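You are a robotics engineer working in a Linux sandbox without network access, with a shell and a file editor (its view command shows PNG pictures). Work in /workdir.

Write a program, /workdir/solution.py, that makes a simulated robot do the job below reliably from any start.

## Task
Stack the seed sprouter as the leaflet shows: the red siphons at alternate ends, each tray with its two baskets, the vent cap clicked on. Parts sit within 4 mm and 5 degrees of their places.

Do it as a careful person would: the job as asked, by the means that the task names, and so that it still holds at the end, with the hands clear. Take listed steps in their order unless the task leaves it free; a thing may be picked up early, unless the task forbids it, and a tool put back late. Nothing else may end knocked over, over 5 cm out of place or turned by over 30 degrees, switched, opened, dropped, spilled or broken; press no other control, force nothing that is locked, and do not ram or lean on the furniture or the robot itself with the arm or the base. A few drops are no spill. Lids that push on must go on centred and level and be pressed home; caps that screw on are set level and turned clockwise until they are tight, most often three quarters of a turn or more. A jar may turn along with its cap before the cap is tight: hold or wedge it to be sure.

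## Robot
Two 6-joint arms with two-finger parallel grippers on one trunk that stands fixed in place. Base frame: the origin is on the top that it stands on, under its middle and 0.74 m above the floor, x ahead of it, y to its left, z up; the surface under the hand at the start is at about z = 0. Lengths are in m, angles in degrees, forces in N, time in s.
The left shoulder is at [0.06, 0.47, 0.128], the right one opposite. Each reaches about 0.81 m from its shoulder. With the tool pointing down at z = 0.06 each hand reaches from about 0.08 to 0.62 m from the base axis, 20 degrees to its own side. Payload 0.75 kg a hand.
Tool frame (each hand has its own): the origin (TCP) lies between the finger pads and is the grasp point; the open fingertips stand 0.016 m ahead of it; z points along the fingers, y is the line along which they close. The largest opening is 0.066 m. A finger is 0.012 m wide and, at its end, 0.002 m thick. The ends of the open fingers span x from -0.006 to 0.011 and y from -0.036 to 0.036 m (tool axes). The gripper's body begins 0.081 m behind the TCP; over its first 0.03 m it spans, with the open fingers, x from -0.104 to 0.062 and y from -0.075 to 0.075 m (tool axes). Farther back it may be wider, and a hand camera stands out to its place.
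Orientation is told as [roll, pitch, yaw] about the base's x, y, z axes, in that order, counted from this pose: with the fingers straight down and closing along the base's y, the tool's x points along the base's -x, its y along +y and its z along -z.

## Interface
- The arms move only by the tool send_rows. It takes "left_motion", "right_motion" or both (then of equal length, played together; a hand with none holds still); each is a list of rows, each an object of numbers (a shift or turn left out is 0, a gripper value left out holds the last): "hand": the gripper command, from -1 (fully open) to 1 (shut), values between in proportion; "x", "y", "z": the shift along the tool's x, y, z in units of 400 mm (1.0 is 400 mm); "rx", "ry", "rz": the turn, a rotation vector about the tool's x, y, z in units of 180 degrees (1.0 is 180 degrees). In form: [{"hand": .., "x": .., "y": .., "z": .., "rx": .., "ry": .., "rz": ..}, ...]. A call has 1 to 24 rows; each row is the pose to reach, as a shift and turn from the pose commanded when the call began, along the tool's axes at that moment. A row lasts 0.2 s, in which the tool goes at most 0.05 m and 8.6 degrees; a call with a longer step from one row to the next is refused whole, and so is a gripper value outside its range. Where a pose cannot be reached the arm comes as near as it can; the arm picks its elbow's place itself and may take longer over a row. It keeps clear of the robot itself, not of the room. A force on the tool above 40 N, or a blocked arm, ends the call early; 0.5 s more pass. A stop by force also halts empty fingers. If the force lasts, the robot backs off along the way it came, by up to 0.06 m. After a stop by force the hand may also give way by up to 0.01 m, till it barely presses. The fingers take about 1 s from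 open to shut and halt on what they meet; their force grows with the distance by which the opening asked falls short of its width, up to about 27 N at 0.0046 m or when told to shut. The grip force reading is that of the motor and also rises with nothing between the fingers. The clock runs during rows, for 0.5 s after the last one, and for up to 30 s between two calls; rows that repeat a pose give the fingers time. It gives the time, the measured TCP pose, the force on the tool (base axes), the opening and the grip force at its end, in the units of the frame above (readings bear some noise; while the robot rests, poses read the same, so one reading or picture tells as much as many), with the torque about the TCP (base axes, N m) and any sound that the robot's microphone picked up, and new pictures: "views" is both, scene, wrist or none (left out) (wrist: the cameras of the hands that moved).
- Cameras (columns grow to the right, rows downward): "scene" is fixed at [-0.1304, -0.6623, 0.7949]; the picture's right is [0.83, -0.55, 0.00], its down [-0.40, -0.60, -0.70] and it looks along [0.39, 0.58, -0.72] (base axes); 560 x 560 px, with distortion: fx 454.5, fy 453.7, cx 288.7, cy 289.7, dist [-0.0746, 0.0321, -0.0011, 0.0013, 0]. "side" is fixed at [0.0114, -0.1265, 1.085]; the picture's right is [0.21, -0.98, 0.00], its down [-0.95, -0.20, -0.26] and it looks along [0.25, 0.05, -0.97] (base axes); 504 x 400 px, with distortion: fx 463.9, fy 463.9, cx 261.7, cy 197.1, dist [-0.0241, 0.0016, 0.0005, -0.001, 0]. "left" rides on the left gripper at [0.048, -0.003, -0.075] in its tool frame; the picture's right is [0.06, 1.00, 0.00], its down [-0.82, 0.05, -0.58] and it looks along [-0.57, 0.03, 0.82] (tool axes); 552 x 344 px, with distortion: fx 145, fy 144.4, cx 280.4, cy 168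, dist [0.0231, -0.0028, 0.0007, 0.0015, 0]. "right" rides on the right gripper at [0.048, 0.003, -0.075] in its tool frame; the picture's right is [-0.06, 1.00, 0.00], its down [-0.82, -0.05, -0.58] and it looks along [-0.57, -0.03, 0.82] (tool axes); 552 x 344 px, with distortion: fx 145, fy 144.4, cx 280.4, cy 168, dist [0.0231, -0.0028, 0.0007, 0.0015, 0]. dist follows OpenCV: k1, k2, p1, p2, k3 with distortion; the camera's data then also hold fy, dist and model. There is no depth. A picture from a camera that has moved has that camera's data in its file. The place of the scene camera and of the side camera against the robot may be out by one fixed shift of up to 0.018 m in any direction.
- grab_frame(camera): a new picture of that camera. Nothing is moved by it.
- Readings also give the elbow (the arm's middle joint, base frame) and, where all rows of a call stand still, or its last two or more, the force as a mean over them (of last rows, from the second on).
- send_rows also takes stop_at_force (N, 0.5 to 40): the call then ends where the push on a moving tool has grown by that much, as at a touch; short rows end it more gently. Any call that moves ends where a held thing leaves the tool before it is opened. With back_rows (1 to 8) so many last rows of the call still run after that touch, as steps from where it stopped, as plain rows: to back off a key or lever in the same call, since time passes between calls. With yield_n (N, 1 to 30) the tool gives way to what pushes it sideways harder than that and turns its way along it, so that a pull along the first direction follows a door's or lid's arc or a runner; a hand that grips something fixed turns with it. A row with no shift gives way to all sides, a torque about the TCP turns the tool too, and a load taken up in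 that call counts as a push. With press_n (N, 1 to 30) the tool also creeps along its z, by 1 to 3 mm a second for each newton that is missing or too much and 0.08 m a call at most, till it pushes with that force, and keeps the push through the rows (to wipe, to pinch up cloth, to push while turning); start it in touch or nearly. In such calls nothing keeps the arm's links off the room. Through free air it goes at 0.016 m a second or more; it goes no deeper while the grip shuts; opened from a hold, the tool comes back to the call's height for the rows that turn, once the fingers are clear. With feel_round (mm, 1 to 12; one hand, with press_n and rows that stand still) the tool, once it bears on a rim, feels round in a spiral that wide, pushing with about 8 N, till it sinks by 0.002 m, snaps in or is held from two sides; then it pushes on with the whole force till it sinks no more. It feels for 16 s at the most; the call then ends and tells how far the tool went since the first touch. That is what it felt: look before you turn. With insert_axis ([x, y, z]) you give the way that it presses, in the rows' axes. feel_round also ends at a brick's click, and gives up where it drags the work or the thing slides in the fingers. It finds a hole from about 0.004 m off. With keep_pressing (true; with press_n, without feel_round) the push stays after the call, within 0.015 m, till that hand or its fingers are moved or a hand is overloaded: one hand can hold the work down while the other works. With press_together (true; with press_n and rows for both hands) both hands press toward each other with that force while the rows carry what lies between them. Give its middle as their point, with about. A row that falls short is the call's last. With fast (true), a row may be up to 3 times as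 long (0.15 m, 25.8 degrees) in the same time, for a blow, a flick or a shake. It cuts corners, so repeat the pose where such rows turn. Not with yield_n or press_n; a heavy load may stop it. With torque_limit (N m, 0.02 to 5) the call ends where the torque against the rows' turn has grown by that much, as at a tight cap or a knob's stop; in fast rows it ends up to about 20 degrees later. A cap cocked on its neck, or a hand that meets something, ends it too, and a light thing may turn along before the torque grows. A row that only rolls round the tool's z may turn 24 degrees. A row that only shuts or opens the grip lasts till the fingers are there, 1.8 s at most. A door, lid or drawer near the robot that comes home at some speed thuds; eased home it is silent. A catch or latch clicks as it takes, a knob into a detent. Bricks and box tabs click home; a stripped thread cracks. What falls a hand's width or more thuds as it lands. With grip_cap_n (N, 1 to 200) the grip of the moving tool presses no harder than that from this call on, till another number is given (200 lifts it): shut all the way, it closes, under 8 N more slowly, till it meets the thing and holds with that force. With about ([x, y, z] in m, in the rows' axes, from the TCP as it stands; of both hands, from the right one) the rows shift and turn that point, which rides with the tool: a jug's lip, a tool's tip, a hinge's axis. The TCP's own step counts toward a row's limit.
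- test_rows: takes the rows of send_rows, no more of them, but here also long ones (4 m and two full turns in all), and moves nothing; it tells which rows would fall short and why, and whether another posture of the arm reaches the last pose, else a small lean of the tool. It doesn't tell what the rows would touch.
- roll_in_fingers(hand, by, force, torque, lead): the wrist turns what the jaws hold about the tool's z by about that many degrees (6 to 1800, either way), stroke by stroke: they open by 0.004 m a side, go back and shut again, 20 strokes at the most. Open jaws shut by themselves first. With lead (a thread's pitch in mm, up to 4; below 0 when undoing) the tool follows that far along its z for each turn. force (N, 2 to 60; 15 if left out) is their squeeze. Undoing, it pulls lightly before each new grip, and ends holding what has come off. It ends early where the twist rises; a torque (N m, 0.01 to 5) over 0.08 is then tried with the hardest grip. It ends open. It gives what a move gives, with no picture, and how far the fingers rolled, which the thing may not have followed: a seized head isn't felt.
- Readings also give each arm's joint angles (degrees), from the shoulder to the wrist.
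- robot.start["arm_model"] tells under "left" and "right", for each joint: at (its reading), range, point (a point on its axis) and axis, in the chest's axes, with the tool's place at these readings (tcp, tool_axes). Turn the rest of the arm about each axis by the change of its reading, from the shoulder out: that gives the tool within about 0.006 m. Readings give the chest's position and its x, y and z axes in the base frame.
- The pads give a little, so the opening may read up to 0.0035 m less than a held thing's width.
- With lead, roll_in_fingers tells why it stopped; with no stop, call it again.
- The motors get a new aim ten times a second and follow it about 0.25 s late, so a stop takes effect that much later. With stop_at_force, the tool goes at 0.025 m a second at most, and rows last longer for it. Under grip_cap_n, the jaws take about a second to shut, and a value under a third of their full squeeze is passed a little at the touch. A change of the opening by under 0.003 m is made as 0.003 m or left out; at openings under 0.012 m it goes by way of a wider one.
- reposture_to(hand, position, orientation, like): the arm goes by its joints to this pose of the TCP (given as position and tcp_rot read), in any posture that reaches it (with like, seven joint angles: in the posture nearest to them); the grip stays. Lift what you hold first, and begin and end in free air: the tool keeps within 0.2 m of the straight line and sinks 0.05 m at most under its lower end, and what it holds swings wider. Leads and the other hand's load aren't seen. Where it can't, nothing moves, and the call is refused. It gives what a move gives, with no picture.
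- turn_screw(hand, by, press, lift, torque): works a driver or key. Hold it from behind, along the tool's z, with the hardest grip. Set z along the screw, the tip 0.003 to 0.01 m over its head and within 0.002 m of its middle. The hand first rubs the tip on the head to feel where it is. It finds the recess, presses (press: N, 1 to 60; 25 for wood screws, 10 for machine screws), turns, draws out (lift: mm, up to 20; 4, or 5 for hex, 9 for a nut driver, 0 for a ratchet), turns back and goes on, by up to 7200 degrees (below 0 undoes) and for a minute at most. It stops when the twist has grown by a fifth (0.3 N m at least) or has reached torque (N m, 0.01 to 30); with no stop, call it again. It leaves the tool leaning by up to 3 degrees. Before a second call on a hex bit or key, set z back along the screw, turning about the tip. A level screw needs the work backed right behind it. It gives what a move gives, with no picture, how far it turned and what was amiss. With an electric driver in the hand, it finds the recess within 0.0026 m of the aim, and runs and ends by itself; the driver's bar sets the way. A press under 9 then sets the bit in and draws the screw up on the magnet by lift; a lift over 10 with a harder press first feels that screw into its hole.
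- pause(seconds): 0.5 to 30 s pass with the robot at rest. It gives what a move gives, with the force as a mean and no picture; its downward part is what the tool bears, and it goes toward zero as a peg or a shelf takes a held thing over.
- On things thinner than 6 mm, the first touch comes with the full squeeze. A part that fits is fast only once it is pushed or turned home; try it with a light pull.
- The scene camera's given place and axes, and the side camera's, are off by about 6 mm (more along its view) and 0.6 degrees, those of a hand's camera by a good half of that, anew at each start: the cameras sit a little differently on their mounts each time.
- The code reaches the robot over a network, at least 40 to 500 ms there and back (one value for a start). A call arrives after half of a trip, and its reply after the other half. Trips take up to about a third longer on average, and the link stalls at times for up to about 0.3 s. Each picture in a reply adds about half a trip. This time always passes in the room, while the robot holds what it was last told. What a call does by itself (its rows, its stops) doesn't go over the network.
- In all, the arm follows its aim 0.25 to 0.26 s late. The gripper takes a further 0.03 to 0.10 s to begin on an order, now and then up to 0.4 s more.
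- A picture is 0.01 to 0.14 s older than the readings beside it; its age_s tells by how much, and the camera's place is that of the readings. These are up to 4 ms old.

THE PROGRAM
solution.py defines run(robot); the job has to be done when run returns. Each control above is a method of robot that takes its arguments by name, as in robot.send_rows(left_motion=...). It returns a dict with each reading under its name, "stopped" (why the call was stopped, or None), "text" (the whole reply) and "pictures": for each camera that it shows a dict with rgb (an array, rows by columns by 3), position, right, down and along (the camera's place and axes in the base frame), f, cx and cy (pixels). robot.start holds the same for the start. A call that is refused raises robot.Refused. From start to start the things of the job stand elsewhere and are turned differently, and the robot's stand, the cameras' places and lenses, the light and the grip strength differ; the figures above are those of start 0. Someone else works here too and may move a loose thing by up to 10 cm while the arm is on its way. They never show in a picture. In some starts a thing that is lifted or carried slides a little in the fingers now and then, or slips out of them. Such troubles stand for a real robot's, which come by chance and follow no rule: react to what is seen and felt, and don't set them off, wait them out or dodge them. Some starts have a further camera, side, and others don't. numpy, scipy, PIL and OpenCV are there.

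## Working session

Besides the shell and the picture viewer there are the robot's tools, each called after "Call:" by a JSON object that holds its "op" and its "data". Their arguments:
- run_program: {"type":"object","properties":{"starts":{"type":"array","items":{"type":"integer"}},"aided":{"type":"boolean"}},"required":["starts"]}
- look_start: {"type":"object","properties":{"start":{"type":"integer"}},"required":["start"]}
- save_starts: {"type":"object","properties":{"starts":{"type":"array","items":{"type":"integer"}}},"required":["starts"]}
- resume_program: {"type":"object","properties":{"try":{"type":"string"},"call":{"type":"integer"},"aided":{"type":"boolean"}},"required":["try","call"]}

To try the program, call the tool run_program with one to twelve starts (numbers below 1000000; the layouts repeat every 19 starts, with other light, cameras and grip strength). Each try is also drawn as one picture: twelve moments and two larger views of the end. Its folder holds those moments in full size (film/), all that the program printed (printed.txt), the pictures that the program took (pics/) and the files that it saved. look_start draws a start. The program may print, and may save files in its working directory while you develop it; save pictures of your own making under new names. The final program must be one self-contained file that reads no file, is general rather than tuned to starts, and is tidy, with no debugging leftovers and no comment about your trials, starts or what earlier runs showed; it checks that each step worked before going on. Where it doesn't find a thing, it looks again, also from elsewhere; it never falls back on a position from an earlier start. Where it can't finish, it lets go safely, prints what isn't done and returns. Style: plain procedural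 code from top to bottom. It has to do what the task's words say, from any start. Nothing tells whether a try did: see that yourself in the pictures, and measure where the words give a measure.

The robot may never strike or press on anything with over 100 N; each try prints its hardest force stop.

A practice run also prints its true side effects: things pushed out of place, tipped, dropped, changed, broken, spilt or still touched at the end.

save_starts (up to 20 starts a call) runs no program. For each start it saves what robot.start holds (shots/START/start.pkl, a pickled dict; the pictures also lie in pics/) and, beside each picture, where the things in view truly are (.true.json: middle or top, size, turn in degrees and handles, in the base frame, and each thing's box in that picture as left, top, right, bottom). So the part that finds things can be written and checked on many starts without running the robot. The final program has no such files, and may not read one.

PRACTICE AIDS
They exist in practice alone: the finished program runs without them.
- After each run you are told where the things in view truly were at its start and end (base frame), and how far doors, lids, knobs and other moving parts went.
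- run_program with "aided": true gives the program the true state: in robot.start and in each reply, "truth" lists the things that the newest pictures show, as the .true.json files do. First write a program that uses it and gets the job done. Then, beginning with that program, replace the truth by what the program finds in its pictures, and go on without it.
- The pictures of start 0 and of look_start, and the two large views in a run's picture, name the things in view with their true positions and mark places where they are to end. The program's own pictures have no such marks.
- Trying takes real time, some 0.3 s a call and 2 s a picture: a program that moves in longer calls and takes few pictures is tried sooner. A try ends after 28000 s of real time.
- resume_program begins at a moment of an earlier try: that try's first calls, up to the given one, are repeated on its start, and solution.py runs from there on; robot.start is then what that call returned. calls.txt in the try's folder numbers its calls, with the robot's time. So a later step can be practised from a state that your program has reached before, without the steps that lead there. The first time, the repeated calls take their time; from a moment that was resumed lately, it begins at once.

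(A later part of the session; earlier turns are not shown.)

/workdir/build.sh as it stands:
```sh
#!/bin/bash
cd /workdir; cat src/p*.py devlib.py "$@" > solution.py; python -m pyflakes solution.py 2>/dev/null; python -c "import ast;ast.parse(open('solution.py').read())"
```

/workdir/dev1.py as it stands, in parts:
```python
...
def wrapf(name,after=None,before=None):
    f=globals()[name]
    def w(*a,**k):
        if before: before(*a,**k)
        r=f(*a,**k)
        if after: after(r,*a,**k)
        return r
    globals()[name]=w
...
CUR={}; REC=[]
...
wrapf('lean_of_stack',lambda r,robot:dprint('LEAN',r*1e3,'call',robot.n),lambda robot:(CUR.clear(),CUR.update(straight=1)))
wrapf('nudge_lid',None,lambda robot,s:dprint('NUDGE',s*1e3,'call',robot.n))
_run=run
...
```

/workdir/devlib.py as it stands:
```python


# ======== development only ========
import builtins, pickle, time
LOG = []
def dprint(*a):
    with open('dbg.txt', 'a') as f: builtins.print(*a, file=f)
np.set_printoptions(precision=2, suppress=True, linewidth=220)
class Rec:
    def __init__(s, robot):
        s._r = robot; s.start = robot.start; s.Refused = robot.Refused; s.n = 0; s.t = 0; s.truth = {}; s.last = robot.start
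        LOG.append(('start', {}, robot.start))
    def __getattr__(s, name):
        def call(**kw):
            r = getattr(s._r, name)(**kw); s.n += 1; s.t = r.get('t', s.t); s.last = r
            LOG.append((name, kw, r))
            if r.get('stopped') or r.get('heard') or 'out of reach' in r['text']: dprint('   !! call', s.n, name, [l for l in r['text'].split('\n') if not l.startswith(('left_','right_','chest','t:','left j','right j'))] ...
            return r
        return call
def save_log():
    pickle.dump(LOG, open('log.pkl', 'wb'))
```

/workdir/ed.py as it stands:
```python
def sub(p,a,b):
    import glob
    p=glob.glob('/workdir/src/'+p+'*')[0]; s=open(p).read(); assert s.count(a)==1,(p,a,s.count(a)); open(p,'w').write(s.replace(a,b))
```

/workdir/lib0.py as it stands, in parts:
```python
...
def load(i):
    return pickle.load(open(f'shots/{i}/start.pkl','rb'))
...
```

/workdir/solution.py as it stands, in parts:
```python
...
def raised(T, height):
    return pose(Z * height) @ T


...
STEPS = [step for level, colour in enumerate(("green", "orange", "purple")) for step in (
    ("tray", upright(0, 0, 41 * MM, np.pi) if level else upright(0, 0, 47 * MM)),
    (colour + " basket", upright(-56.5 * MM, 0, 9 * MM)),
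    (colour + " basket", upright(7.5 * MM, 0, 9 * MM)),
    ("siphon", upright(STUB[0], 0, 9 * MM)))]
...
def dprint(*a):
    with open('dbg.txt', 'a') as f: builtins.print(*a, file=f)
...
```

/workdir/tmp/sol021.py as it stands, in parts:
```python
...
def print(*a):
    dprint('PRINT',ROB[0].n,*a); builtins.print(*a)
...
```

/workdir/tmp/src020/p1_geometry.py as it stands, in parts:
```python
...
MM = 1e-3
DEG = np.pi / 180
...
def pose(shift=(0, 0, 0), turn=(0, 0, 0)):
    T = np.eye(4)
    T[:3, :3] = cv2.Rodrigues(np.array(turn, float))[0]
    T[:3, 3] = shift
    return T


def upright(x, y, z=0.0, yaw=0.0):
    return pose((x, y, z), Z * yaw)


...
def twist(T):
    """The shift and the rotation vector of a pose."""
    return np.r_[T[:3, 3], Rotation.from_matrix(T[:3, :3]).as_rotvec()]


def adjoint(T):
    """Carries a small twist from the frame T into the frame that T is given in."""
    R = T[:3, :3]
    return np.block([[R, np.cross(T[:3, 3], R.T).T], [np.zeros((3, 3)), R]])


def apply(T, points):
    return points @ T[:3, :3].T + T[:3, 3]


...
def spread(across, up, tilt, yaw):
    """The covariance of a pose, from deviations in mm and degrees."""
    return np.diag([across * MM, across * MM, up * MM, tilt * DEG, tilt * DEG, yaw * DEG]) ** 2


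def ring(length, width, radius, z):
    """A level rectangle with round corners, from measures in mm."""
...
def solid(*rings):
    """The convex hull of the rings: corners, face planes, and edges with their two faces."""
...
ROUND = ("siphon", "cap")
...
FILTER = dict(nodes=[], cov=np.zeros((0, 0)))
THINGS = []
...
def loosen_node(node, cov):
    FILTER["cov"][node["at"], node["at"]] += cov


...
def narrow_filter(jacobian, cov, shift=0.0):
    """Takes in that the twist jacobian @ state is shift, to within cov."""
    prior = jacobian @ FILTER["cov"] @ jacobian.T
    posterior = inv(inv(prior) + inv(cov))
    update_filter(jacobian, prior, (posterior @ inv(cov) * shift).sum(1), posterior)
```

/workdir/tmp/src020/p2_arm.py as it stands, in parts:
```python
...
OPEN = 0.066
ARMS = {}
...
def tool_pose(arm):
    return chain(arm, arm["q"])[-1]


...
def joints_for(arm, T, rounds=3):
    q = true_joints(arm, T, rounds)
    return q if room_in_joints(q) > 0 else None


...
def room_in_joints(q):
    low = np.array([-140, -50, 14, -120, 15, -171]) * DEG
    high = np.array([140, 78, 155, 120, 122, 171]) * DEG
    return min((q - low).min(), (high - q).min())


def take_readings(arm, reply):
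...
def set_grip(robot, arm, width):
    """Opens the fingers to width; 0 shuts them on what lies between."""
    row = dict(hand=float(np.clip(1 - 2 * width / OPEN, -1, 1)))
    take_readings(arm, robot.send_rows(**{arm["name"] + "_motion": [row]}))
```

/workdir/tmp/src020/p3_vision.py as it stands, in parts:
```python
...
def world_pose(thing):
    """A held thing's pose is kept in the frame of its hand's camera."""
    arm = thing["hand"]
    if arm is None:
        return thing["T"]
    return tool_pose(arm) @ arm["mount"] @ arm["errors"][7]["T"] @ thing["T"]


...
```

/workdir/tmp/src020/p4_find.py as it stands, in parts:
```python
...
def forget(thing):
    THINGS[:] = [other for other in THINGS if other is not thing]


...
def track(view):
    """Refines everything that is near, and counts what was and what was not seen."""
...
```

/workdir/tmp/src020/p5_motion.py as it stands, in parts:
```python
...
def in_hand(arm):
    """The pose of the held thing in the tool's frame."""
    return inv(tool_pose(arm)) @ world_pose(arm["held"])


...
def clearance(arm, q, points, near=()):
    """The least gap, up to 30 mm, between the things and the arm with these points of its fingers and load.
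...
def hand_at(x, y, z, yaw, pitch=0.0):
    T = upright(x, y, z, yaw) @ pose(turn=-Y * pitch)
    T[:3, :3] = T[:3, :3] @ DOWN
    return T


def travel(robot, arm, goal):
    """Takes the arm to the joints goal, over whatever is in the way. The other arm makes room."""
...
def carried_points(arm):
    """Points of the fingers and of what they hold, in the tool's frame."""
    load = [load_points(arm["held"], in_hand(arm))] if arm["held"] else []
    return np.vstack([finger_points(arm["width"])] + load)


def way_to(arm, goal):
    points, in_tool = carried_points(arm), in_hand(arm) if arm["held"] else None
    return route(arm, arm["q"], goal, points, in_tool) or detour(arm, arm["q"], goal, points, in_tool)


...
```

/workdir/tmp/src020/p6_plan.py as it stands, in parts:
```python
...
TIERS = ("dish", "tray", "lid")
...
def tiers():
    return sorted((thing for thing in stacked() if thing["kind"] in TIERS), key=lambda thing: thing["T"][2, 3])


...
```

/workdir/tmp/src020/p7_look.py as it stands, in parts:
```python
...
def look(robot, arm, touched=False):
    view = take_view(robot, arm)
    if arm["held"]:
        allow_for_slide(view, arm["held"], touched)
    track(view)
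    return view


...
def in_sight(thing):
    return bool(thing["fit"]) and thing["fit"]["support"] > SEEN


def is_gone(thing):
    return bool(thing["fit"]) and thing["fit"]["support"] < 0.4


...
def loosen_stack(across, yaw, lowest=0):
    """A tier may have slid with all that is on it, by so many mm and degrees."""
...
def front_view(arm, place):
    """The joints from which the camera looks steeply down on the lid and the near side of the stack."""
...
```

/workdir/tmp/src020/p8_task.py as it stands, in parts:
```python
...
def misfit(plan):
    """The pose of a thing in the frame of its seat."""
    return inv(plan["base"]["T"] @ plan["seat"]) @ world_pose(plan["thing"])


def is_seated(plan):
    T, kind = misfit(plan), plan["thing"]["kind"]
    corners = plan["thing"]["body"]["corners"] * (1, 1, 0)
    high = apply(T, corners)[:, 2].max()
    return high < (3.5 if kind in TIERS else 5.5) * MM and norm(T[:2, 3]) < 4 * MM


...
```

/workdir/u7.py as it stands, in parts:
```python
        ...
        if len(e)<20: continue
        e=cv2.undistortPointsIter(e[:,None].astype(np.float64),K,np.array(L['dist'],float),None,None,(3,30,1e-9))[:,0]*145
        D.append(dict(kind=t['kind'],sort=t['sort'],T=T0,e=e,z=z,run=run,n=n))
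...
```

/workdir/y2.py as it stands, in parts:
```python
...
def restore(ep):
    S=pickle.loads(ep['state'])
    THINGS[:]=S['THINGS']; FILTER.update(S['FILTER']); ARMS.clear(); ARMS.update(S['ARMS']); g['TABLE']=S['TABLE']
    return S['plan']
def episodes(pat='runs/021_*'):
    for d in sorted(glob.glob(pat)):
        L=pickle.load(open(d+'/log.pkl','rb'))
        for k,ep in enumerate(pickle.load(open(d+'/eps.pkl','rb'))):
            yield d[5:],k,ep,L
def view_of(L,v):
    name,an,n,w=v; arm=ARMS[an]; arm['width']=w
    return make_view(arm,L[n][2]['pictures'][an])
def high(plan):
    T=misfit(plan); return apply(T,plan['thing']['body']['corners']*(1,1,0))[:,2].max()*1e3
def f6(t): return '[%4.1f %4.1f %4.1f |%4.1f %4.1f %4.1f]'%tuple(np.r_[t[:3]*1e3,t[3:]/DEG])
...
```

View /workdir/tmp/a.png

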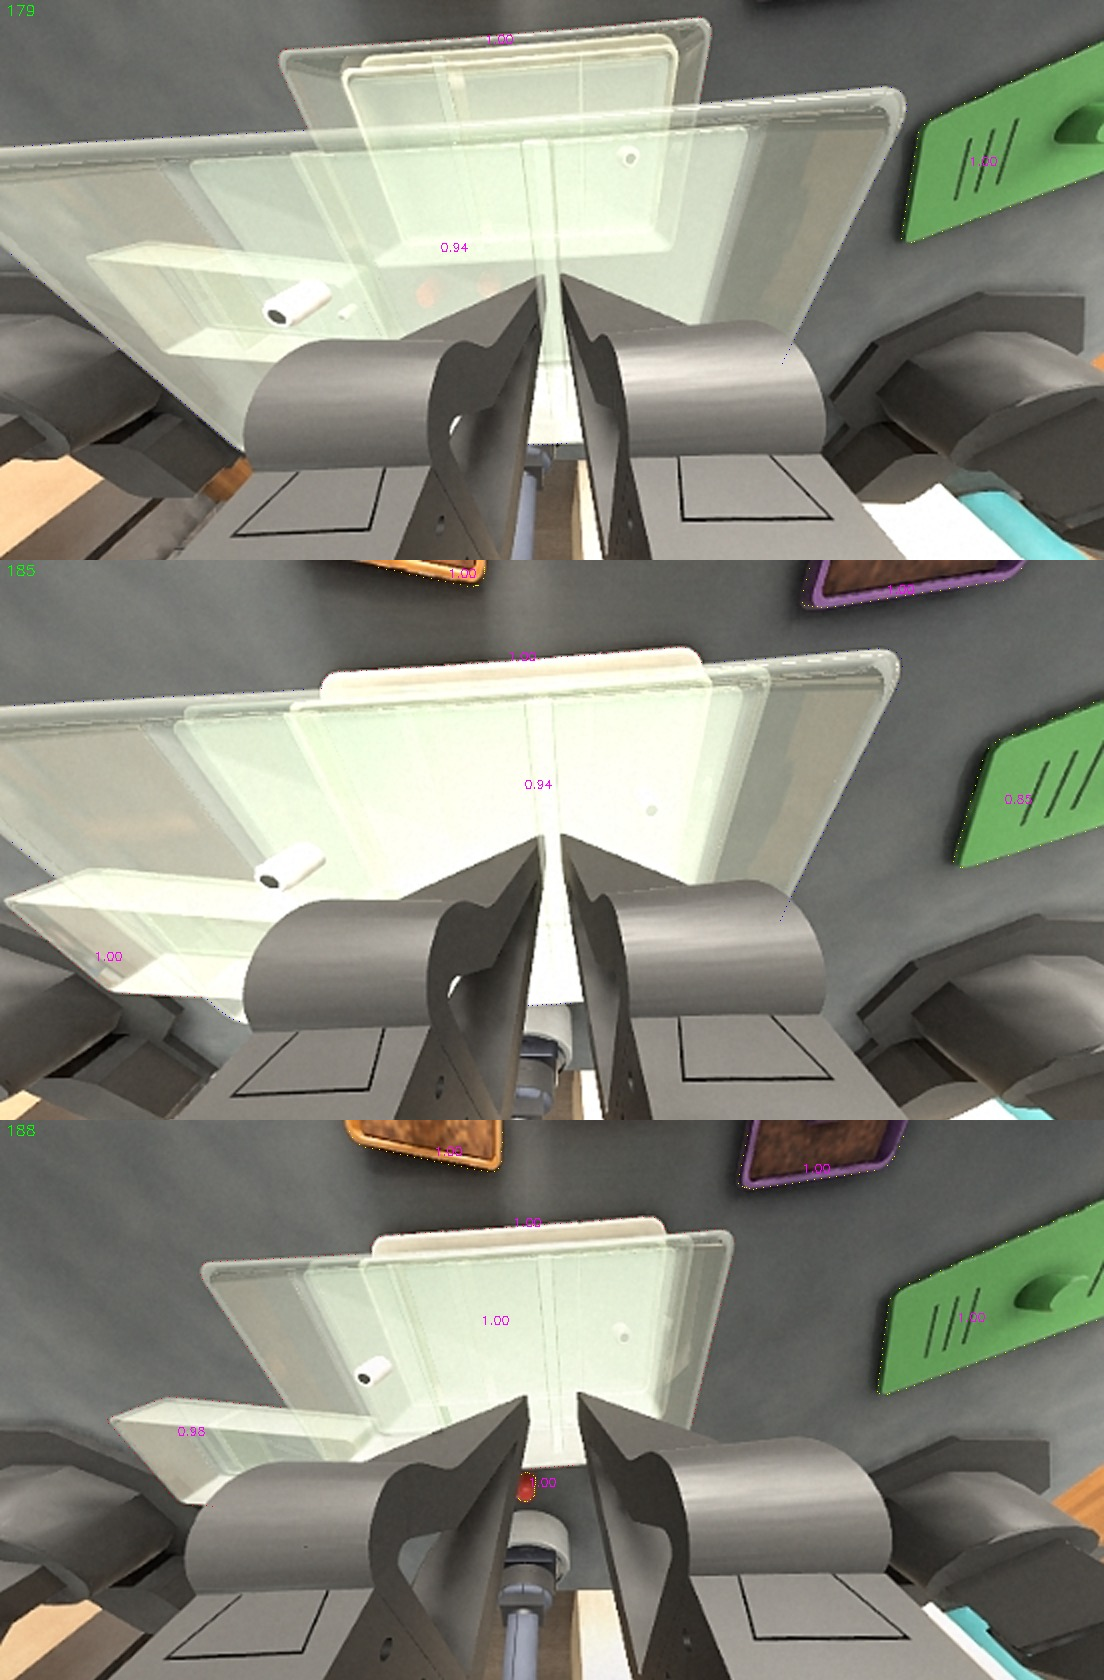

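```bash
cd /workdir; cat > y3.py <<'EOF'
from y2 import *
for d,k,ep,L in episodes():
    t,b=ep['true']; plan=restore(ep)
    if plan['thing']['kind']!='lid': continue
    zs=(plan['base']['T']@plan['seat'])[2,3]
    bad=not(t['tilt']==0 and abs(t['foot_top_z'][0]-zs)<0.0025)
    plan['thing']['placed']=True; loosen_stack(1,0.6); out=[]
    def w():
        T=plan['thing']['T']; S=plan['base']['T']@plan['seat']
        D=T@inv(S); return np.r_[T[:3,3]-S[:3,3],twist(D)[3:]]
    for v in [ep['views'][0]]+[v for v in ep['views'] if v[0] in 'AB'][:3]:
        track(view_of(L,v))
        if v[0]=='top': loosen_node(plan['thing'],spread(0.5,1,1,0.3))
        f=plan['thing']['fit']
        out.append(v[0]+f6(w())+' %.1f'%(f['shift'][6] if f else 9))
    print(d[4:],'BAD' if bad else 'ok ',t['tilt'],(np.array(t['centre'][:2])-b['centre'][:2])*1e3,*out)
EOF
export OMP_NUM_THREADS=1; python y3.py; python - <<'EOF'
import pickle
ep=pickle.load(open('/workdir/runs/021_start17/eps.pkl','rb'))[-1]
print(ep['true'],ep['views'])
EOF
```

```text
start17 BAD 0 [ 0. -2.] top[-0.2 -2.7  5.8 |-0.6 -0.3 -2.6] -0.2 A[ 0.6 -1.9  6.7 |-0.6  1.6 -3.0] -0.3 B[ 0.7 -1.7  6.4 |-0.5  1.6 -3.1] -0.1 A[ 0.6 -2.1  6.3 |-0.1  1.7 -2.9] -0.2
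start17 ok  0 [ 0. -1.] top[-0.8 -1.0  0.7 | 0.1 -0.1  0.1] -0.2 A[ 0.2 -1.3  1.9 | 0.7  2.2  0.6] -0.3 B[ 0.5 -1.2  1.9 | 0.8  1.7  0.8] -0.1 A[ 0.9 -1.2  1.7 | 0.7  1.7  0.6] -0.3
start20 ok  0 [1. 1.] top[ 2.1 -0.2  1.2 |-0.4 -0.6  0.2] -0.2 B[ 2.1  0.2  1.3 |-0.3  1.8 -0.0] -0.1 A[ 2.5  0.0  1.7 | 0.2  1.2  0.3] -0.0 B[ 2.5  0.1  1.7 | 0.2  1.2  0.3] -0.1
start52 BAD 3 [ 4. -1.] top[ 2.8 -0.4  2.6 |-1.5 -2.2 -1.2] -0.3 A[ 4.8 -1.3  3.4 |-0.3 -2.0 -2.2] -0.2 B[ 4.8 -1.5  3.3 | 0.5 -2.3 -2.1] 0.1 B[ 4.9 -1.5  3.3 | 0.4 -2.3 -2.0] -0.0
start52 ok  0 [0. 0.] top[-0.8 -0.2 -0.4 |-0.2  0.7  0.0] 0.0 A[ 0.2 -0.7  0.6 | 0.0  1.2 -0.2] -0.2 B[ 0.3 -0.8  0.5 | 0.1  1.4 -0.3] -0.2 B[ 0.5 -0.7  0.6 | 0.3  1.1 -0.2] 0.1
start56 BAD 2 [ 0. -8.] top[ 0.2 -6.2  2.7 |-1.5 -0.5  0.9] 0.1 A[ 1.4 -8.9  3.9 |-1.7  0.8  0.6] -0.3 B[ 1.5 -9.2  4.3 |-1.3  0.5  0.8] -0.1 A[ 1.6 -9.2  4.1 |-1.3  0.8  0.9] -0.4
start56 ok  0 [0. 0.] top[-0.9  0.2  0.6 |-0.3  0.1 -0.1] -0.1 A[ 0.5 -1.2  1.5 |-0.1  1.1 -0.2] -0.3 B[ 0.6 -1.4  1.6 | 0.3  0.6 -0.0] -0.2 A[ 0.7 -1.4  1.5 | 0.3  0.8  0.1] -0.4
start58 ok  0 [0. 0.] top[-1.3 -0.8 -0.7 |-0.1  0.0  0.2] 0.0 A[ 0.7 -0.2  1.6 | 0.3  0.5 -0.1] -0.3 B[ 0.9  0.1  1.5 | 0.6  0.1 -0.0] 0.0 A[ 1.2  0.1  1.5 | 0.6  0.3  0.0] -0.2
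start59 BAD 2 [ 2. -9.] top[ 1.2 -6.8  2.0 |-1.6 -0.3  0.9] 0.2 A[ 2.2 -8.5  4.0 |-2.2 -0.8  1.0] -0.2 B[ 2.6 -9.2  4.4 |-1.8 -0.7  1.2] -0.4 A[ 2.9 -9.5  4.3 |-1.7 -0.6  1.2] -0.3
start59 ok  0 [0. 0.] top[ 0.1  1.3 -0.1 |-0.5 -0.6 -0.0] 0.1 A[ 0.1  0.7  0.3 |-0.6  0.1 -0.4] -0.2 B[ 0.0  0.2  1.0 |-0.2  0.1 -0.4] -0.2 A[-0.0  0.0  1.0 |-0.1  0.2 -0.3] -0.3
start61 ok  0 [0. 1.] top[-0.5  2.5  0.5 | 0.0  0.1 -0.2] -0.0 A[ 0.3  2.5  1.0 |-0.0  1.3 -0.8] -0.3 B[ 0.4  2.4  0.6 |-0.1  1.6 -1.0] -0.2 A[ 0.8  2.2  0.5 | 0.1  1.6 -0.8] -0.2
start7 BAD 2 [ 1. 10.] top[-0.3  3.8  3.8 | 0.7  0.3  0.0] -0.0 A[ 0.9  3.5  3.7 | 1.8 -0.1  2.0] -0.1 B[ 1.0  3.3  3.5 | 2.1 -0.3  2.1] -0.0 A[ 1.0  3.3  3.5 | 2.1 -0.1  2.1] -0.2
start7 BAD 2 [0. 6.] top[ 0.9  1.0  3.6 | 0.9 -0.3  0.4] 0.0 A[ 1.1  2.2  3.6 | 1.2  0.2  0.6] -0.2 B[ 1.1  3.0  3.3 | 1.8 -0.1  0.7] 0.0 A[ 1.2  4.0  3.1 | 1.9  0.1  0.6] -0.3
start7 ok  0 [0. 1.] top[-0.9  0.9  0.7 |-0.5 -0.1  0.5] 0.1 A[-0.5  1.4  1.2 |-0.0  0.4  0.1] -0.2 B[-0.4  1.1  1.3 | 0.3  0.2  0.2] -0.0 A[-0.4  1.1  1.3 | 0.3  0.2  0.1] -0.2
({'name': 'sprouter lid', 'centre': [0.281, 0.02, 0.184], 'size': [0.176, 0.092, 0.027], 'yaw': 95.0, 'tilt': 0, 'foot_top_z': [0.17, 0.197]}, {'name': 'sprouter tray', 'centre': [0.281, 0.021, 0.152], 'size': [0.176, 0.092, 0.046], 'yaw': -85.0, 'tilt': 0, 'foot_top_z': [0.129, 0.175]}) [('top', 'left', 329, 0.0338), ('A', 'left', 333, 0.0657), ('B', 'left', 335, 0.0657), ('C', 'left', 337, 0.0657), ('A', 'right', 343, 0.0657), ('B', 'right', 345, 0.0657), ('C', 'right', 347, 0.0657)]
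```

```bash
cd /workdir; cat > y4.py <<'EOF'
from y2 import *
E=[e for e in episodes() if pickle.loads(e[2]['state'])['plan']['thing']['kind']=='lid']
for shape in [(178,92.1,6.7,7,3.5),(178,92.1,6.7,7,5),(176,92,6.5,7,5),(177,91.5,6.5,7.3,5),(177,91.5,6.5,7.5,5.5)]:
  l,w_,r,z1,z0=shape; R=[];H=[]
  for d,k,ep,L in E:
    t,b=ep['true']; plan=restore(ep)
    zs=(plan['base']['T']@plan['seat'])[2,3]
    bad=not(t['tilt']==0 and abs(t['foot_top_z'][0]-zs)<0.0025)
    plan['thing']['shape']=[solid(ring(l,w_,r,z1),ring(l,w_,r,z0),ring(168,84,3,0))]
    plan['thing']['placed']=True; loosen_stack(1,0.6); out=[]
    def w():
        T=plan['thing']['T']; S=plan['base']['T']@plan['seat']
        D=T@inv(S); return np.r_[(T[:3,3]-S[:3,3])*1e3,twist(D)[3:]/DEG]
    for v in [ep['views'][0]]+[v for v in ep['views'] if v[0] in 'AB'][:1]:
        track(view_of(L,v))
        if v[0]=='top': loosen_node(plan['thing'],spread(0.5,1,1,0.3))
        out.append(np.r_[w(),plan['thing']['fit']['shift'][6]])
    H.append((bad,round(high(plan),1)))
    if not bad: R.append(np.concatenate(out))
  print(shape,np.mean(R,0),'ok',sorted(h for b,h in H if not b),'bad',sorted(h for b,h in H if b))
EOF
export OMP_NUM_THREADS=1; python y4.py 2>&1 | sed 's/np.float64//g'
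```

```text
(178, 92.1, 6.7, 7, 3.5) [-0.4  0.3  0.3 -0.2 -0.1  0.1 -0.   0.4  0.2  1.2 -0.   1.1 -0.1 -0.2] ok [(1.3), (1.7), (1.7), (2.2), (2.5), (2.6), (3.0), (4.9)] bad [(5.2), (5.6), (6.6), (7.0), (8.0), (8.8)]
(178, 92.1, 6.7, 7, 5) [-0.4  0.4  0.3 -0.3 -0.   0.1 -0.   0.1  0.3  0.7 -0.1  0.9 -0.1 -0.1] ok [(0.5), (1.3), (1.6), (1.6), (1.6), (1.9), (2.1), (3.6)] bad [(4.9), (5.4), (6.5), (6.7), (7.7), (8.0)]
(176, 92, 6.5, 7, 5) [-0.4  0.5  1.5 -0.4 -0.2  0.1 -0.2 -0.1  0.1  1.9 -0.2  0.9 -0.1 -0. ] ok [(2.1), (2.3), (2.7), (3.0), (3.2), (3.4), (5.1), (6.1)] bad [(5.7), (6.5), (7.4), (8.0), (8.9), (9.4)]
(177, 91.5, 6.5, 7.3, 5) [-0.3  0.3  0.7 -0.2 -0.   0.1 -0.  -0.1  0.2  1.  -0.2  0.9 -0.2 -0.1] ok [(1.1), (1.4), (1.8), (2.1), (2.2), (2.4), (3.2), (3.7)] bad [(5.0), (5.7), (6.6), (6.8), (8.2), (8.5)]
(177, 91.5, 6.5, 7.5, 5.5) [-0.4  0.4  0.5 -0.2 -0.1  0.1  0.  -0.1  0.2  0.6 -0.2  0.9 -0.1 -0. ] ok [(0.4), (1.2), (1.4), (1.5), (1.6), (1.9), (3.0), (3.7)] bad [(4.9), (5.6), (6.2), (6.7), (7.7), (8.0)]
```

```bash
cd /workdir; cat >> y1.py <<'EOF'
for kind in('tray','lid'):
    print(kind,np.sort([r[6] for r in rows if r[2]==kind and r[8]=='0'])[-12:],sum(r[2]==kind for r in rows))
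EOF
python y1.py | tail -2; grep -c "LOWER" runs/020_start*/dbg.txt; grep -B3 -A3 "LOWER nudge \[[^0]\|LOWER nudge \[0\.[0-9]\|LOWER nudge \[ " runs/01[6-9]_start*/dbg.txt runs/020_start*/dbg.txt | grep -c LOWER; grep -B8 -A12 "not where it was" runs/021_start7/dbg.txt | cut -c1-200
```

```text
tray [1.8 1.8 1.8 2.  2.  2.2 2.4 2.7 2.9 3.  3.  3.1] 165
lid [2.5 2.6 2.6 2.6 3.  3.  3.1 3.3 6.2 7.2 8.2 8.8] 63
runs/020_start58/dbg.txt:14
runs/020_start64/dbg.txt:15
runs/020_start65/dbg.txt:24
runs/020_start66/dbg.txt:23
runs/020_start67/dbg.txt:17
runs/020_start68/dbg.txt:14
runs/020_start69/dbg.txt:15
runs/020_start70/dbg.txt:17
138
   settle 2 [ -1.3   1.0  -0.9 |  0.2   0.3   0.1] -> [  0.1   0.6  -0.3 |  0.3   0.2  -0.5]
   settle 2 [  1.3  -0.3   1.2 | -0.0   0.1  -0.3] -> [ -0.7   0.1   1.1 |  0.0   0.6  -0.3]
   grip 20.8
   look 280 thing 1.00/0.49 base -   TRUE [0.357, -0.262] yaw -73.0 tilt 0 z [0.0, 0.027]
   look 282 thing 0.99/0.48 base -  d[ -0.1  -0.2   0.1 |  0.0   0.2  -0.1] TRUE [0.357, -0.263] yaw -73.0 tilt 0 z [0.06, 0.087]
  PLACE on tray call 282
   look 285 thing 0.97/0.49 base 0.15/0.18 rel[ 14.7 -13.7  69.1 |  0.1  -0.2  -0.3] d[ -0.1   0.1   0.0 |  0.0  -0.1   0.1] TRUE [0.363, -0.01] yaw -102.0 tilt 0 z [0.239, 0.268]
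   look 286 thing 0.95/0.49 base 0.08/0.18 rel[ 14.7 -13.6  69.1 |  0.1  -0.2  -0.2] d[ -0.0   0.0   0.0 |  0.0  -0.0   0.0] TRUE [0.363, -0.01] yaw -102.0 tilt 0 z [0.239, 0.268]
PRINT 286 the stack is not where it was; trying again
  PLACE on table call 287
   look 290 thing 0.96/0.48 base - rel[  0.9   2.5  59.6 |  0.1  -0.1   0.0] d[  0.1   0.0  -0.0 | -0.0   0.1   0.0] TRUE [0.364, -0.263] yaw -102.0 tilt 0 z [0.059, 0.087]
  LOWER nudge [0. 0. 0.]
   look 292 thing 0.94/0.48 base - rel[ -1.6  -0.2   6.0 | -0.2   0.0  -0.3] d[  0.1   0.1   0.1 | -0.1   0.0   0.0] TRUE [0.366, -0.266] yaw -102.0 tilt 0 z [0.006, 0.033]
   settle 4 [  2.1   2.9   0.0 |  0.6  -0.8   0.3] -> [  0.0  -0.1  -0.7 |  0.0  -0.1   0.1]
   dip 297 rel[  0.1   0.2  -0.2 |  0.2   0.1  -0.0] lag 3.8 F [-3.7, -1.1, 6.5]
   look 298 thing 1.00/0.48 base - rel[  0.2   0.3  -0.2 |  0.1   0.2  -0.0] d[  0.0   0.0   0.0 | -0.0   0.1   0.0] TRUE [0.366, -0.264] yaw -102.0 tilt 0 z [0.0, 0.027]
  DONE lid False
PICK lid [0.37, -0.27, 0.0] right 0 16 cost 1.3 call 300 t 558.0
   look 303 thing 1.00/0.55 base -   TRUE [0.366, -0.264] yaw -102.0 tilt 0 z [0.0, 0.027]
   look 305 thing 1.00/0.48 base -   TRUE [0.366, -0.264] yaw -102.0 tilt 0 z [0.0, 0.027]
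   settle 4 [ -1.1   0.7  -3.1 | -0.3   0.2   0.0] -> [ -0.2  -0.3  -0.2 |  0.1  -0.1  -0.1]
```

```bash
cd /workdir; python - <<'EOF'
import cv2,numpy as np
ims=[cv2.imread(f'runs/021_start7/ov_{n}.jpg') for n in (285,)]
cv2.imwrite('tmp/a.png',np.vstack(ims))
EOF
grep SURVEY runs/021_start7/dbg.txt; grep -A8 "PLACE on tray call 3" runs/021_start7/dbg.txt | cut -c1-200 | head -12
```

```text
SURVEY [('orange basket', 12, 0), ('green basket', 10, 0), ('orange basket', 7, 0), ('purple basket', 7, 0), ('siphon', 13, 0), ('siphon', 11, 0), ('siphon', 8, 0), ('lid', 9, 0), ('purple basket', 2, 0), ('leaflet', 0, 0), ('tray', 13, 0), ('green basket', 4, 0), ('dish', 17, 0), ('vent cap', 14, 0), ('tray', 6, 0), ('tray', 3, 0), ('foot', 0, 0), ('pole', 0, 0), ('turret', 0, 0), ('turret', 0, 0)]
  PLACE on tray call 314
   look 317 thing 1.00/0.34 base - rel[ 12.4   7.2  65.8 | -0.1   0.2  -0.0] d[  0.2   0.1   0.0 | -0.1  -0.0  -0.0] TRUE [0.343, -0.001] yaw -101.0 tilt 0 z [0.236, 0.264]
  OFFSET [3.29 0.   0.  ]
  LOWER nudge [0. 0. 0.]
   look 319 thing 1.00/0.37 base - rel[  1.1  -2.4  11.1 |  0.2  -0.2  -0.3] d[  0.1  -0.1   0.0 |  0.0  -0.0   0.0] TRUE [0.352, -0.011] yaw -102.0 tilt 0 z [0.181, 0.209]
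   settle 2 [ -2.9  -1.1   0.9 |  0.3  -0.5   0.3] -> [ -0.0   0.7   0.4 | -0.1   0.0   0.1]
   dip 322 rel[  0.3  -0.9   2.1 | -0.0  -0.0  -0.1] lag 6.1 F [-2.7, -4.8, 4.2]
   look 323 thing 1.00/0.37 base - rel[  0.5  -0.8   2.2 | -0.1  -0.5  -0.1] d[  0.2   0.1  -0.0 | -0.1  -0.4   0.1] TRUE [0.35, -0.011] yaw -102.0 tilt 2 z [0.17, 0.202]
   look 326 thing 0.95/0.51 base - rel[  3.6   1.0   3.9 |  0.5  -0.7   0.0]  TRUE [0.347, -0.011] yaw -101.0 tilt 2 z [0.17, 0.202]
--
  PLACE on tray call 357
   look 359 thing 0.98/0.49 base - rel[ 11.1  -9.5  66.9 | -0.0  -0.1  -0.3] d[  0.1  -0.0   0.0 |  0.0   0.0  -0.0] TRUE [0.357, -0.008] yaw -103.0 tilt 0 z [0.236, 0.264]
```

View /workdir/tmp/a.png

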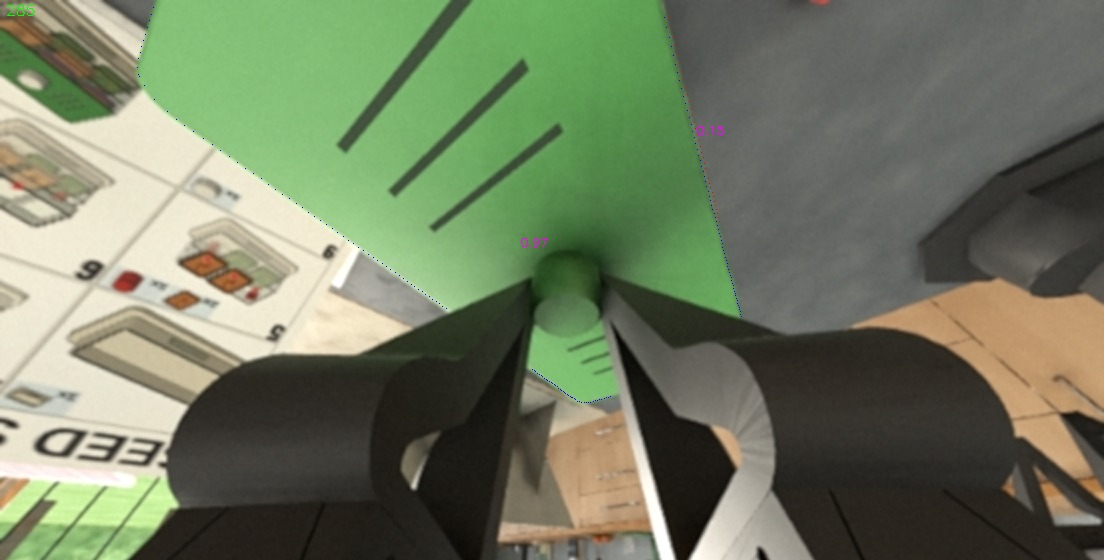

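```bash
cd /workdir; cat > y5.py <<'EOF'
import glob,re,sys,collections
C=collections.defaultdict(list)
for f in sorted(sum((glob.glob(f'runs/{p}_start*/dbg.txt') for p in sys.argv[1:]),[])):
    n=0;cur=None
    for l in open(f):
        if l.startswith('PICK'): cur=re.match(r'PICK (.*) \[.*\] (\w+) (\S+) (\S+) cost (\S+) call (\d+)',l).groups(); n=0; base=None
        if 'PLACE on' in l: base=l.split()[2]; n=0
        if 'LOWER' in l: n+=1
        if 'DONE' in l and base!='table':
            C[cur[0].split()[-1]].append(n)
            if n>1 or 'False' in l: print(f[5:16],cur,n,l.split()[-1])
for k,v in C.items(): print(k,sorted(collections.Counter(v).items()))
EOF
python y5.py 018 019 020
```

```text
018_start52 ('green basket', 'left', '90', '32', '5.3', '97') 1 False
018_start53 ('green basket', 'left', '90', '0', '3.1', '70') 2 True
018_start53 ('green basket', 'left', '90', '-8', '0.6', '108') 3 True
018_start53 ('tray', 'right', '90', '0', '0.0', '186') 2 True
018_start53 ('orange basket', 'right', '90', '0', '3.0', '228') 5 True
018_start53 ('orange basket', 'left', '90', '16', '2.6', '288') 2 True
018_start53 ('lid', 'right', '120', '-8', '0.4', '468') 5 True
018_start54 ('siphon', 'right', '0', '8', '1.8', '116') 2 True
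018_start56 ('tray', 'left', '90', '16', '1.3', '275') 1 False
018_start56 ('tray', 'left', '-90', '-16', '1.3', '299') 4 True
018_start56 ('vent cap', 'right', '0', '16', '1.0', '477') 5 True
019_start57 ('tray', 'left', '-90', '0', '0.2', '286') 2 True
019_start57 ('lid', 'right', '120', '-8', '0.3', '442') 2 True
019_start58 ('siphon', 'left', '0', '0', '1.6', '123') 2 True
019_start58 ('orange basket', 'right', '90', '0', '3.3', '274') 5 True
019_start58 ('lid', 'right', '0', '-24', '3.5', '540') 2 True
019_start59 ('tray', 'left', '90', '0', '0.0', '40') 1 False
019_start59 ('tray', 'left', '-90', '0', '0.0', '62') 1 False
019_start59 ('siphon', 'right', '0', '0', '1.5', '401') 2 True
019_start60 ('lid', 'right', '120', '-16', '1.0', '399') 3 True
019_start61 ('tray', 'right', '90', '0', '0.0', '148') 1 False
019_start61 ('tray', 'right', '90', '0', '0.0', '173') 3 True
019_start61 ('purple basket', 'right', '90', '-24', '5.7', '347') 3 True
019_start61 ('lid', 'right', '120', '-8', '0.4', '479') 2 True
019_start61 ('vent cap', 'right', '0', '-8', '0.4', '515') 2 True
019_start62 ('orange basket', 'right', '90', '-8', '5.1', '195') 2 True
019_start62 ('purple basket', 'right', '90', '-8', '0.3', '364') 3 True
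019_start62 ('lid', 'right', '120', '-8', '1.1', '433') 2 True
019_start63 ('green basket', 'left', '0', '32', '12.0', '156') 1 False
019_start63 ('orange basket', 'left', '90', '40', '8.0', '315') 2 True
020_start64 ('tray', 'left', '90', '8', '0.3', '40') 2 True
020_start65 ('siphon', 'right', '0', '0', '1.9', '160') 3 True
020_start65 ('orange basket', 'right', '90', '-8', '0.4', '264') 4 True
020_start65 ('lid', 'right', '120', '-16', '1.0', '479') 2 True
020_start65 ('vent cap', 'right', '0', '-16', '1.0', '516') 4 True
020_start66 ('green basket', 'left', '0', '32', '11.4', '85') 6 True
020_start66 ('lid', 'right', '120', '-16', '1.0', '470') 2 True
020_start66 ('vent cap', 'right', '0', '16', '1.0', '501') 4 True
020_start67 ('siphon', 'right', '0', '0', '1.8', '350') 2 True
020_start67 ('lid', 'right', '0', '-16', '1.7', '381') 3 True
020_start69 ('orange basket', 'left', '90', '-24', '3.6', '235') 2 True
020_start70 ('siphon', 'right', '0', '0', '1.5', '365') 3 True
020_start70 ('vent cap', 'left', '0', '8', '0.9', '430') 2 True
tray [(1, 56), (2, 3), (3, 1), (4, 1)]
basket [(1, 104), (2, 5), (3, 3), (4, 1), (5, 2), (6, 1)]
siphon [(1, 51), (2, 4), (3, 2)]
lid [(1, 10), (2, 6), (3, 2), (5, 1)]
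cap [(1, 14), (2, 2), (4, 2), (5, 1)]
```

```bash
cd /workdir; python - <<'EOF'
from ed import sub
sub('p1','ring(178, 92.1, 6.7, 3.5)','ring(178, 92.1, 6.7, 5)')
sub('p4','inside=None, tried=[])','inside=None,\n                tried=[], aim=np.zeros(3))')
sub('p6','key=key, nudge=np.zeros(3))','key=key, nudge=thing["aim"])')
sub('p7','''def front_view(arm, place):
    """The joints from which the camera looks steeply down on the lid and the near side of the stack."""
    for back, height, pitch in ((0.11, 0.32, 20), (0.11, 0.30, 24), (0.11, 0.29, 26), (0.14, 0.30, 26)):
        camera = (hand_at(0, 0, 0, 0, pitch * DEG) @ arm["mount"])[:3, 3]
        for aside in np.array([0, 0.02, 0.04]) * arm["side"]:
            hand = hand_at(-back - camera[0], aside, height - camera[2], 0, pitch * DEG)
            q = joints_for(arm, upright(*place, -arm["side"] * 10 * DEG) @ hand)
            if (q is not None and room_in_joints(q) > 8 * DEG
                    and clearance(arm, q, carried_points(arm)) > 15 * MM and way_to(arm, q)):
                return q
    return None
''','''def look_at_stack(robot, arm):
    """Looks steeply down on the top and the near side of the stack. Tells whether the arm gets there."""
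    tier = tiers()[-1]
    top = apply(tier["T"], Z * tier["shape"][0]["corners"][:, 2].max())
    set_grip(robot, arm, OPEN)
    for back, height, pitch in ((0.11, 0.14, 20), (0.11, 0.12, 24), (0.11, 0.11, 26), (0.14, 0.12, 26)):
        camera = (hand_at(0, 0, 0, 0, pitch * DEG) @ arm["mount"])[:3, 3]
        for aside in np.array([0, 0.02, 0.04]) * arm["side"]:
            hand = hand_at(-back - camera[0], aside, height - camera[2], 0, pitch * DEG)
            q = joints_for(arm, upright(*top, -arm["side"] * 10 * DEG) @ hand)
            if (q is not None and room_in_joints(q) > 8 * DEG
                    and clearance(arm, q, carried_points(arm)) > 15 * MM and way_to(arm, q)):
                travel(robot, arm, q)
                look(robot, arm)
                return True
    return False


def nearer_first():
    return sorted(ARMS.values(), key=lambda arm: arm["resting"])
''')
sub('p8','''    for arm in sorted(ARMS.values(), key=lambda arm: arm["resting"]):
        set_grip(robot, arm, OPEN)
        q = front_view(arm, dish["T"][:3, 3])
        if q is not None:
            travel(robot, arm, q)
            look(robot, arm)
            seen |= in_sight(dish) and in_sight(lid)
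''','''    for arm in nearer_first():
        seen |= look_at_stack(robot, arm) and in_sight(dish) and in_sight(lid)
''')
sub('p8','''    thing["tried"].append(plan["key"])
    set_grip(robot, arm, plan["opening"])
    travel''','''    set_grip(robot, arm, plan["opening"])
    travel''')
sub('p8','thing.update(hand=None, base=base, tried=[])','thing.update(hand=None, base=base)')
sub('p8','''            continue
        take_readings(arm, robot.pause(seconds=1))''','''            continue
        plan["thing"]["tried"].append(plan["key"])
        take_readings(arm, robot.pause(seconds=1))''')
sub('p8','''    seat = plan["base"]["T"] @ plan["seat"] @ pose(plan["nudge"])''','''    seat = pose(plan["nudge"]) @ plan["base"]["T"] @ plan["seat"]''')
sub('p8','''def is_seated(plan):
    T, kind = misfit(plan), plan["thing"]["kind"]
    corners = plan["thing"]["body"]["corners"] * (1, 1, 0)
    high = apply(T, corners)[:, 2].max()
    return high < (3.5 if kind in TIERS else 5.5) * MM and norm(T[:2, 3]) < 4 * MM
''','''def is_seated(plan):
    thing, T = plan["thing"], misfit(plan)
    high = apply(T, thing["body"]["corners"] * (1, 1, 0))[:, 2].max()
    return high < PROUD[thing["kind"]][thing["hand"] is None] * MM and norm(T[:2, 3]) < 4 * MM
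''')
sub('p8','''# Where a thing is tried next''','''# How far its foot may seem to be over its seat, in mm: while it is held, and once it is let go.
PROUD = {"tray": (3.5, 2.8), "lid": (3.5, 4), "basket": (5.5, 5.5), "siphon": (5.5, 5.5)}
# Where a thing is tried next''')
sub('p8','''        lean = misfit(plan)[:3, 2] * (1, 1, 0)
        if thing["kind"] in ROUND or norm(lean) < 1.5 * DEG:
            # Ahead is the hand's forward way; for a basket it is away from the divider.
            x, y = -inv(plan["seat"])[:2, 3] if thing["kind"] == "basket" else -inv(in_hand(arm))[:2, 0]
            plan["nudge"] = apply(upright(0, 0, 0, np.arctan2(y, x)), np.array([ahead, left, 0]) * MM)
        else:
            plan["nudge"] += lean / norm(lean) * 1.2 * MM
''','''        lean = (world_pose(thing) - plan["base"]["T"])[:3, 2] * (1, 1, 0)
        if thing["kind"] in ROUND or norm(lean) < 1.5 * DEG:
            # Ahead is the hand's forward way; for a basket it is away from the divider.
            outward = plan["base"]["T"][:2, :2] @ plan["seat"][:2, 3]
            x, y = outward if thing["kind"] == "basket" else -tool_pose(arm)[:2, 0]
            plan["nudge"] = apply(upright(0, 0, 0, np.arctan2(y, x)), np.array([ahead, left, 0]) * MM)
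        else:
            plan["nudge"] = plan["nudge"] + lean / norm(lean) * 1.2 * MM
''')
sub('p8','''    """Looks whether a thing that was let go is in its seat. A tier then stands level on the one below."""
    thing, base = plan["thing"], plan["base"]
''','''    """Looks whether a thing that was let go is in its seat."""
    thing = plan["thing"]
''')
sub('p8','''    thing["placed"] = thing["kind"] == "cap" or is_seated(plan) and not is_gone(thing)
    if thing["placed"] and thing["kind"] in TIERS:
        jacobian = np.zeros((6, len(FILTER["cov"])))
        jacobian[:, thing["at"]] = np.eye(6)
        jacobian[:, base["at"]] = -adjoint(inv(thing["T"]) @ base["T"])
        narrow_filter(jacobian, spread(0.8, 0.2, 0.1, 0.6), -twist(misfit(plan)))
        for covered in [other for other in THINGS if other["inside"] is base]:
            forget(covered)
''','''    if thing["kind"] in TIERS and not is_gone(thing):
        inspect_tier(robot, plan)
    else:
        thing["placed"] = thing["kind"] == "cap" or is_seated(plan) and not is_gone(thing)


def inspect_tier(robot, plan):
    """A tier that rides on the rim shows it best from the side. It is then aimed the other way next time."""
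    thing, base = plan["thing"], plan["base"]
    loosen_node(thing, spread(0.5, 1, 1, 0.3))
    try:
        any(look_at_stack(robot, arm) for arm in nearer_first())
    finally:
        thing["placed"] = is_seated(plan)
    if thing["placed"]:
        jacobian = np.zeros((6, len(FILTER["cov"])))
        jacobian[:, thing["at"]] = np.eye(6)
        jacobian[:, base["at"]] = -adjoint(inv(thing["T"]) @ base["T"])
        narrow_filter(jacobian, spread(0.8, 0.2, 0.1, 0.6), -twist(misfit(plan)))
        for covered in [other for other in THINGS if other["inside"] is base]:
            forget(covered)
    else:
        offset = (thing["T"] - base["T"] @ plan["seat"])[:3, 3] * (1, 1, 0)
        thing["aim"] = plan["nudge"] - np.clip(offset / 2, -2 * MM, 2 * MM)
''')
EOF
sed -n '/^def inspect(/,/^def place/p' src/p8_task.py
```

```text
def inspect(robot, plan):
    """Looks whether a thing that was let go is in its seat."""
    thing = plan["thing"]
    thing["placed"] = True
    loosen_stack(1, 0.6)
    look(robot, plan["arm"])
    if not in_sight(thing):
        loosen_node(thing, spread(3, 3, 3, 3))
        look(robot, plan["arm"])
    if thing["kind"] in TIERS and not is_gone(thing):
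        inspect_tier(robot, plan)
    else:
        thing["placed"] = thing["kind"] == "cap" or is_seated(plan) and not is_gone(thing)


def inspect_tier(robot, plan):
    """A tier that rides on the rim shows it best from the side. It is then aimed the other way next time."""
    thing, base = plan["thing"], plan["base"]
    loosen_node(thing, spread(0.5, 1, 1, 0.3))
    try:
        any(look_at_stack(robot, arm) for arm in nearer_first())
    finally:
        thing["placed"] = is_seated(plan)
    if thing["placed"]:
        jacobian = np.zeros((6, len(FILTER["cov"])))
        jacobian[:, thing["at"]] = np.eye(6)
        jacobian[:, base["at"]] = -adjoint(inv(thing["T"]) @ base["T"])
        narrow_filter(jacobian, spread(0.8, 0.2, 0.1, 0.6), -twist(misfit(plan)))
        for covered in [other for other in THINGS if other["inside"] is base]:
            forget(covered)
    else:
        offset = (thing["T"] - base["T"] @ plan["seat"])[:3, 3] * (1, 1, 0)
        thing["aim"] = plan["nudge"] - np.clip(offset / 2, -2 * MM, 2 * MM)


def place(robot, plan):
```

```bash
cd /workdir; python - <<'EOF'
from ed import sub
sub('p8','''    loosen_node(thing, spread(0.5, 1, 1, 0.3))
    try:
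        any(look_at_stack(robot, arm) for arm in nearer_first())
    finally:
        thing["placed"] = is_seated(plan)
    if thing["placed"]:
''','''    thing["placed"] = False
    loosen_node(thing, spread(0.5, 1, 1, 0.3))
    for arm in nearer_first():
        if look_from_front(robot, arm, thing):
            break
    if is_seated(plan):
        thing["placed"] = True
''')
sub('p8','seen |= look_at_stack(robot, arm) and','seen |= look_from_front(robot, arm, lid) and')
sub('p7','''def look_at_stack(robot, arm):
    """Looks steeply down on the top and the near side of the stack. Tells whether the arm gets there."""
    tier = tiers()[-1]
''','''def look_from_front(robot, arm, tier):
    """Looks steeply down on a tier and the near side of the stack. Tells whether the arm gets there."""
''')
EOF
python - <<'EOF'
import re
s=open('/workdir/dev1.py').read()
s=s.replace("wrapf('nudge_lid'","wrapf('look_from_front',lambda r,robot,arm,t:CUR.get('straight') or dprint('   front',arm['name'],r))\nwrapf('nudge_lid'")
open('/workdir/dev1.py','w').write(s)
EOF
cat > dev4.py <<'EOF'

# experiment: tiers only, with a persistent bias in the held pose; the real insert and inspect
STEPS[:]=[s for s in STEPS if s[0] in TIERS]
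def clear_the_way(robot): pass
def straighten(robot): pass
RNG=[]
_in_hand=in_hand
def target(plan, lift):
    th=plan['thing']
    if not RNG: RNG.append(np.random.default_rng(int(abs(tiers()[0]['T'][0,3])*1e7)))
    if 'bias' not in th:
        r=RNG[0]; th['bias']=np.array([0,r.choice([-1,1])*r.uniform(2.5,3.8),0]) if r.random()<0.7 else np.array([r.choice([-1,1])*r.uniform(2,3.2),0,0])
        dprint('  BIAS',th['bias'])
    seat = pose(plan["nudge"]+th['bias']*MM) @ plan["base"]["T"] @ plan["seat"]
    return raised(seat @ inv(in_hand(plan["arm"])), lift)
_seated=is_seated
def is_seated(plan):
    if plan['thing']['hand'] is None: return _seated(plan)
    p=dict(plan,seat=inv(plan['base']['T'])@pose(plan['thing']['bias']*MM)@plan['base']['T']@plan['seat'])
    return _seated(p)
EOF
./build.sh dev1.py dev4.py; cp solution.py tmp/sol022.py
```

```text
(no output)
```

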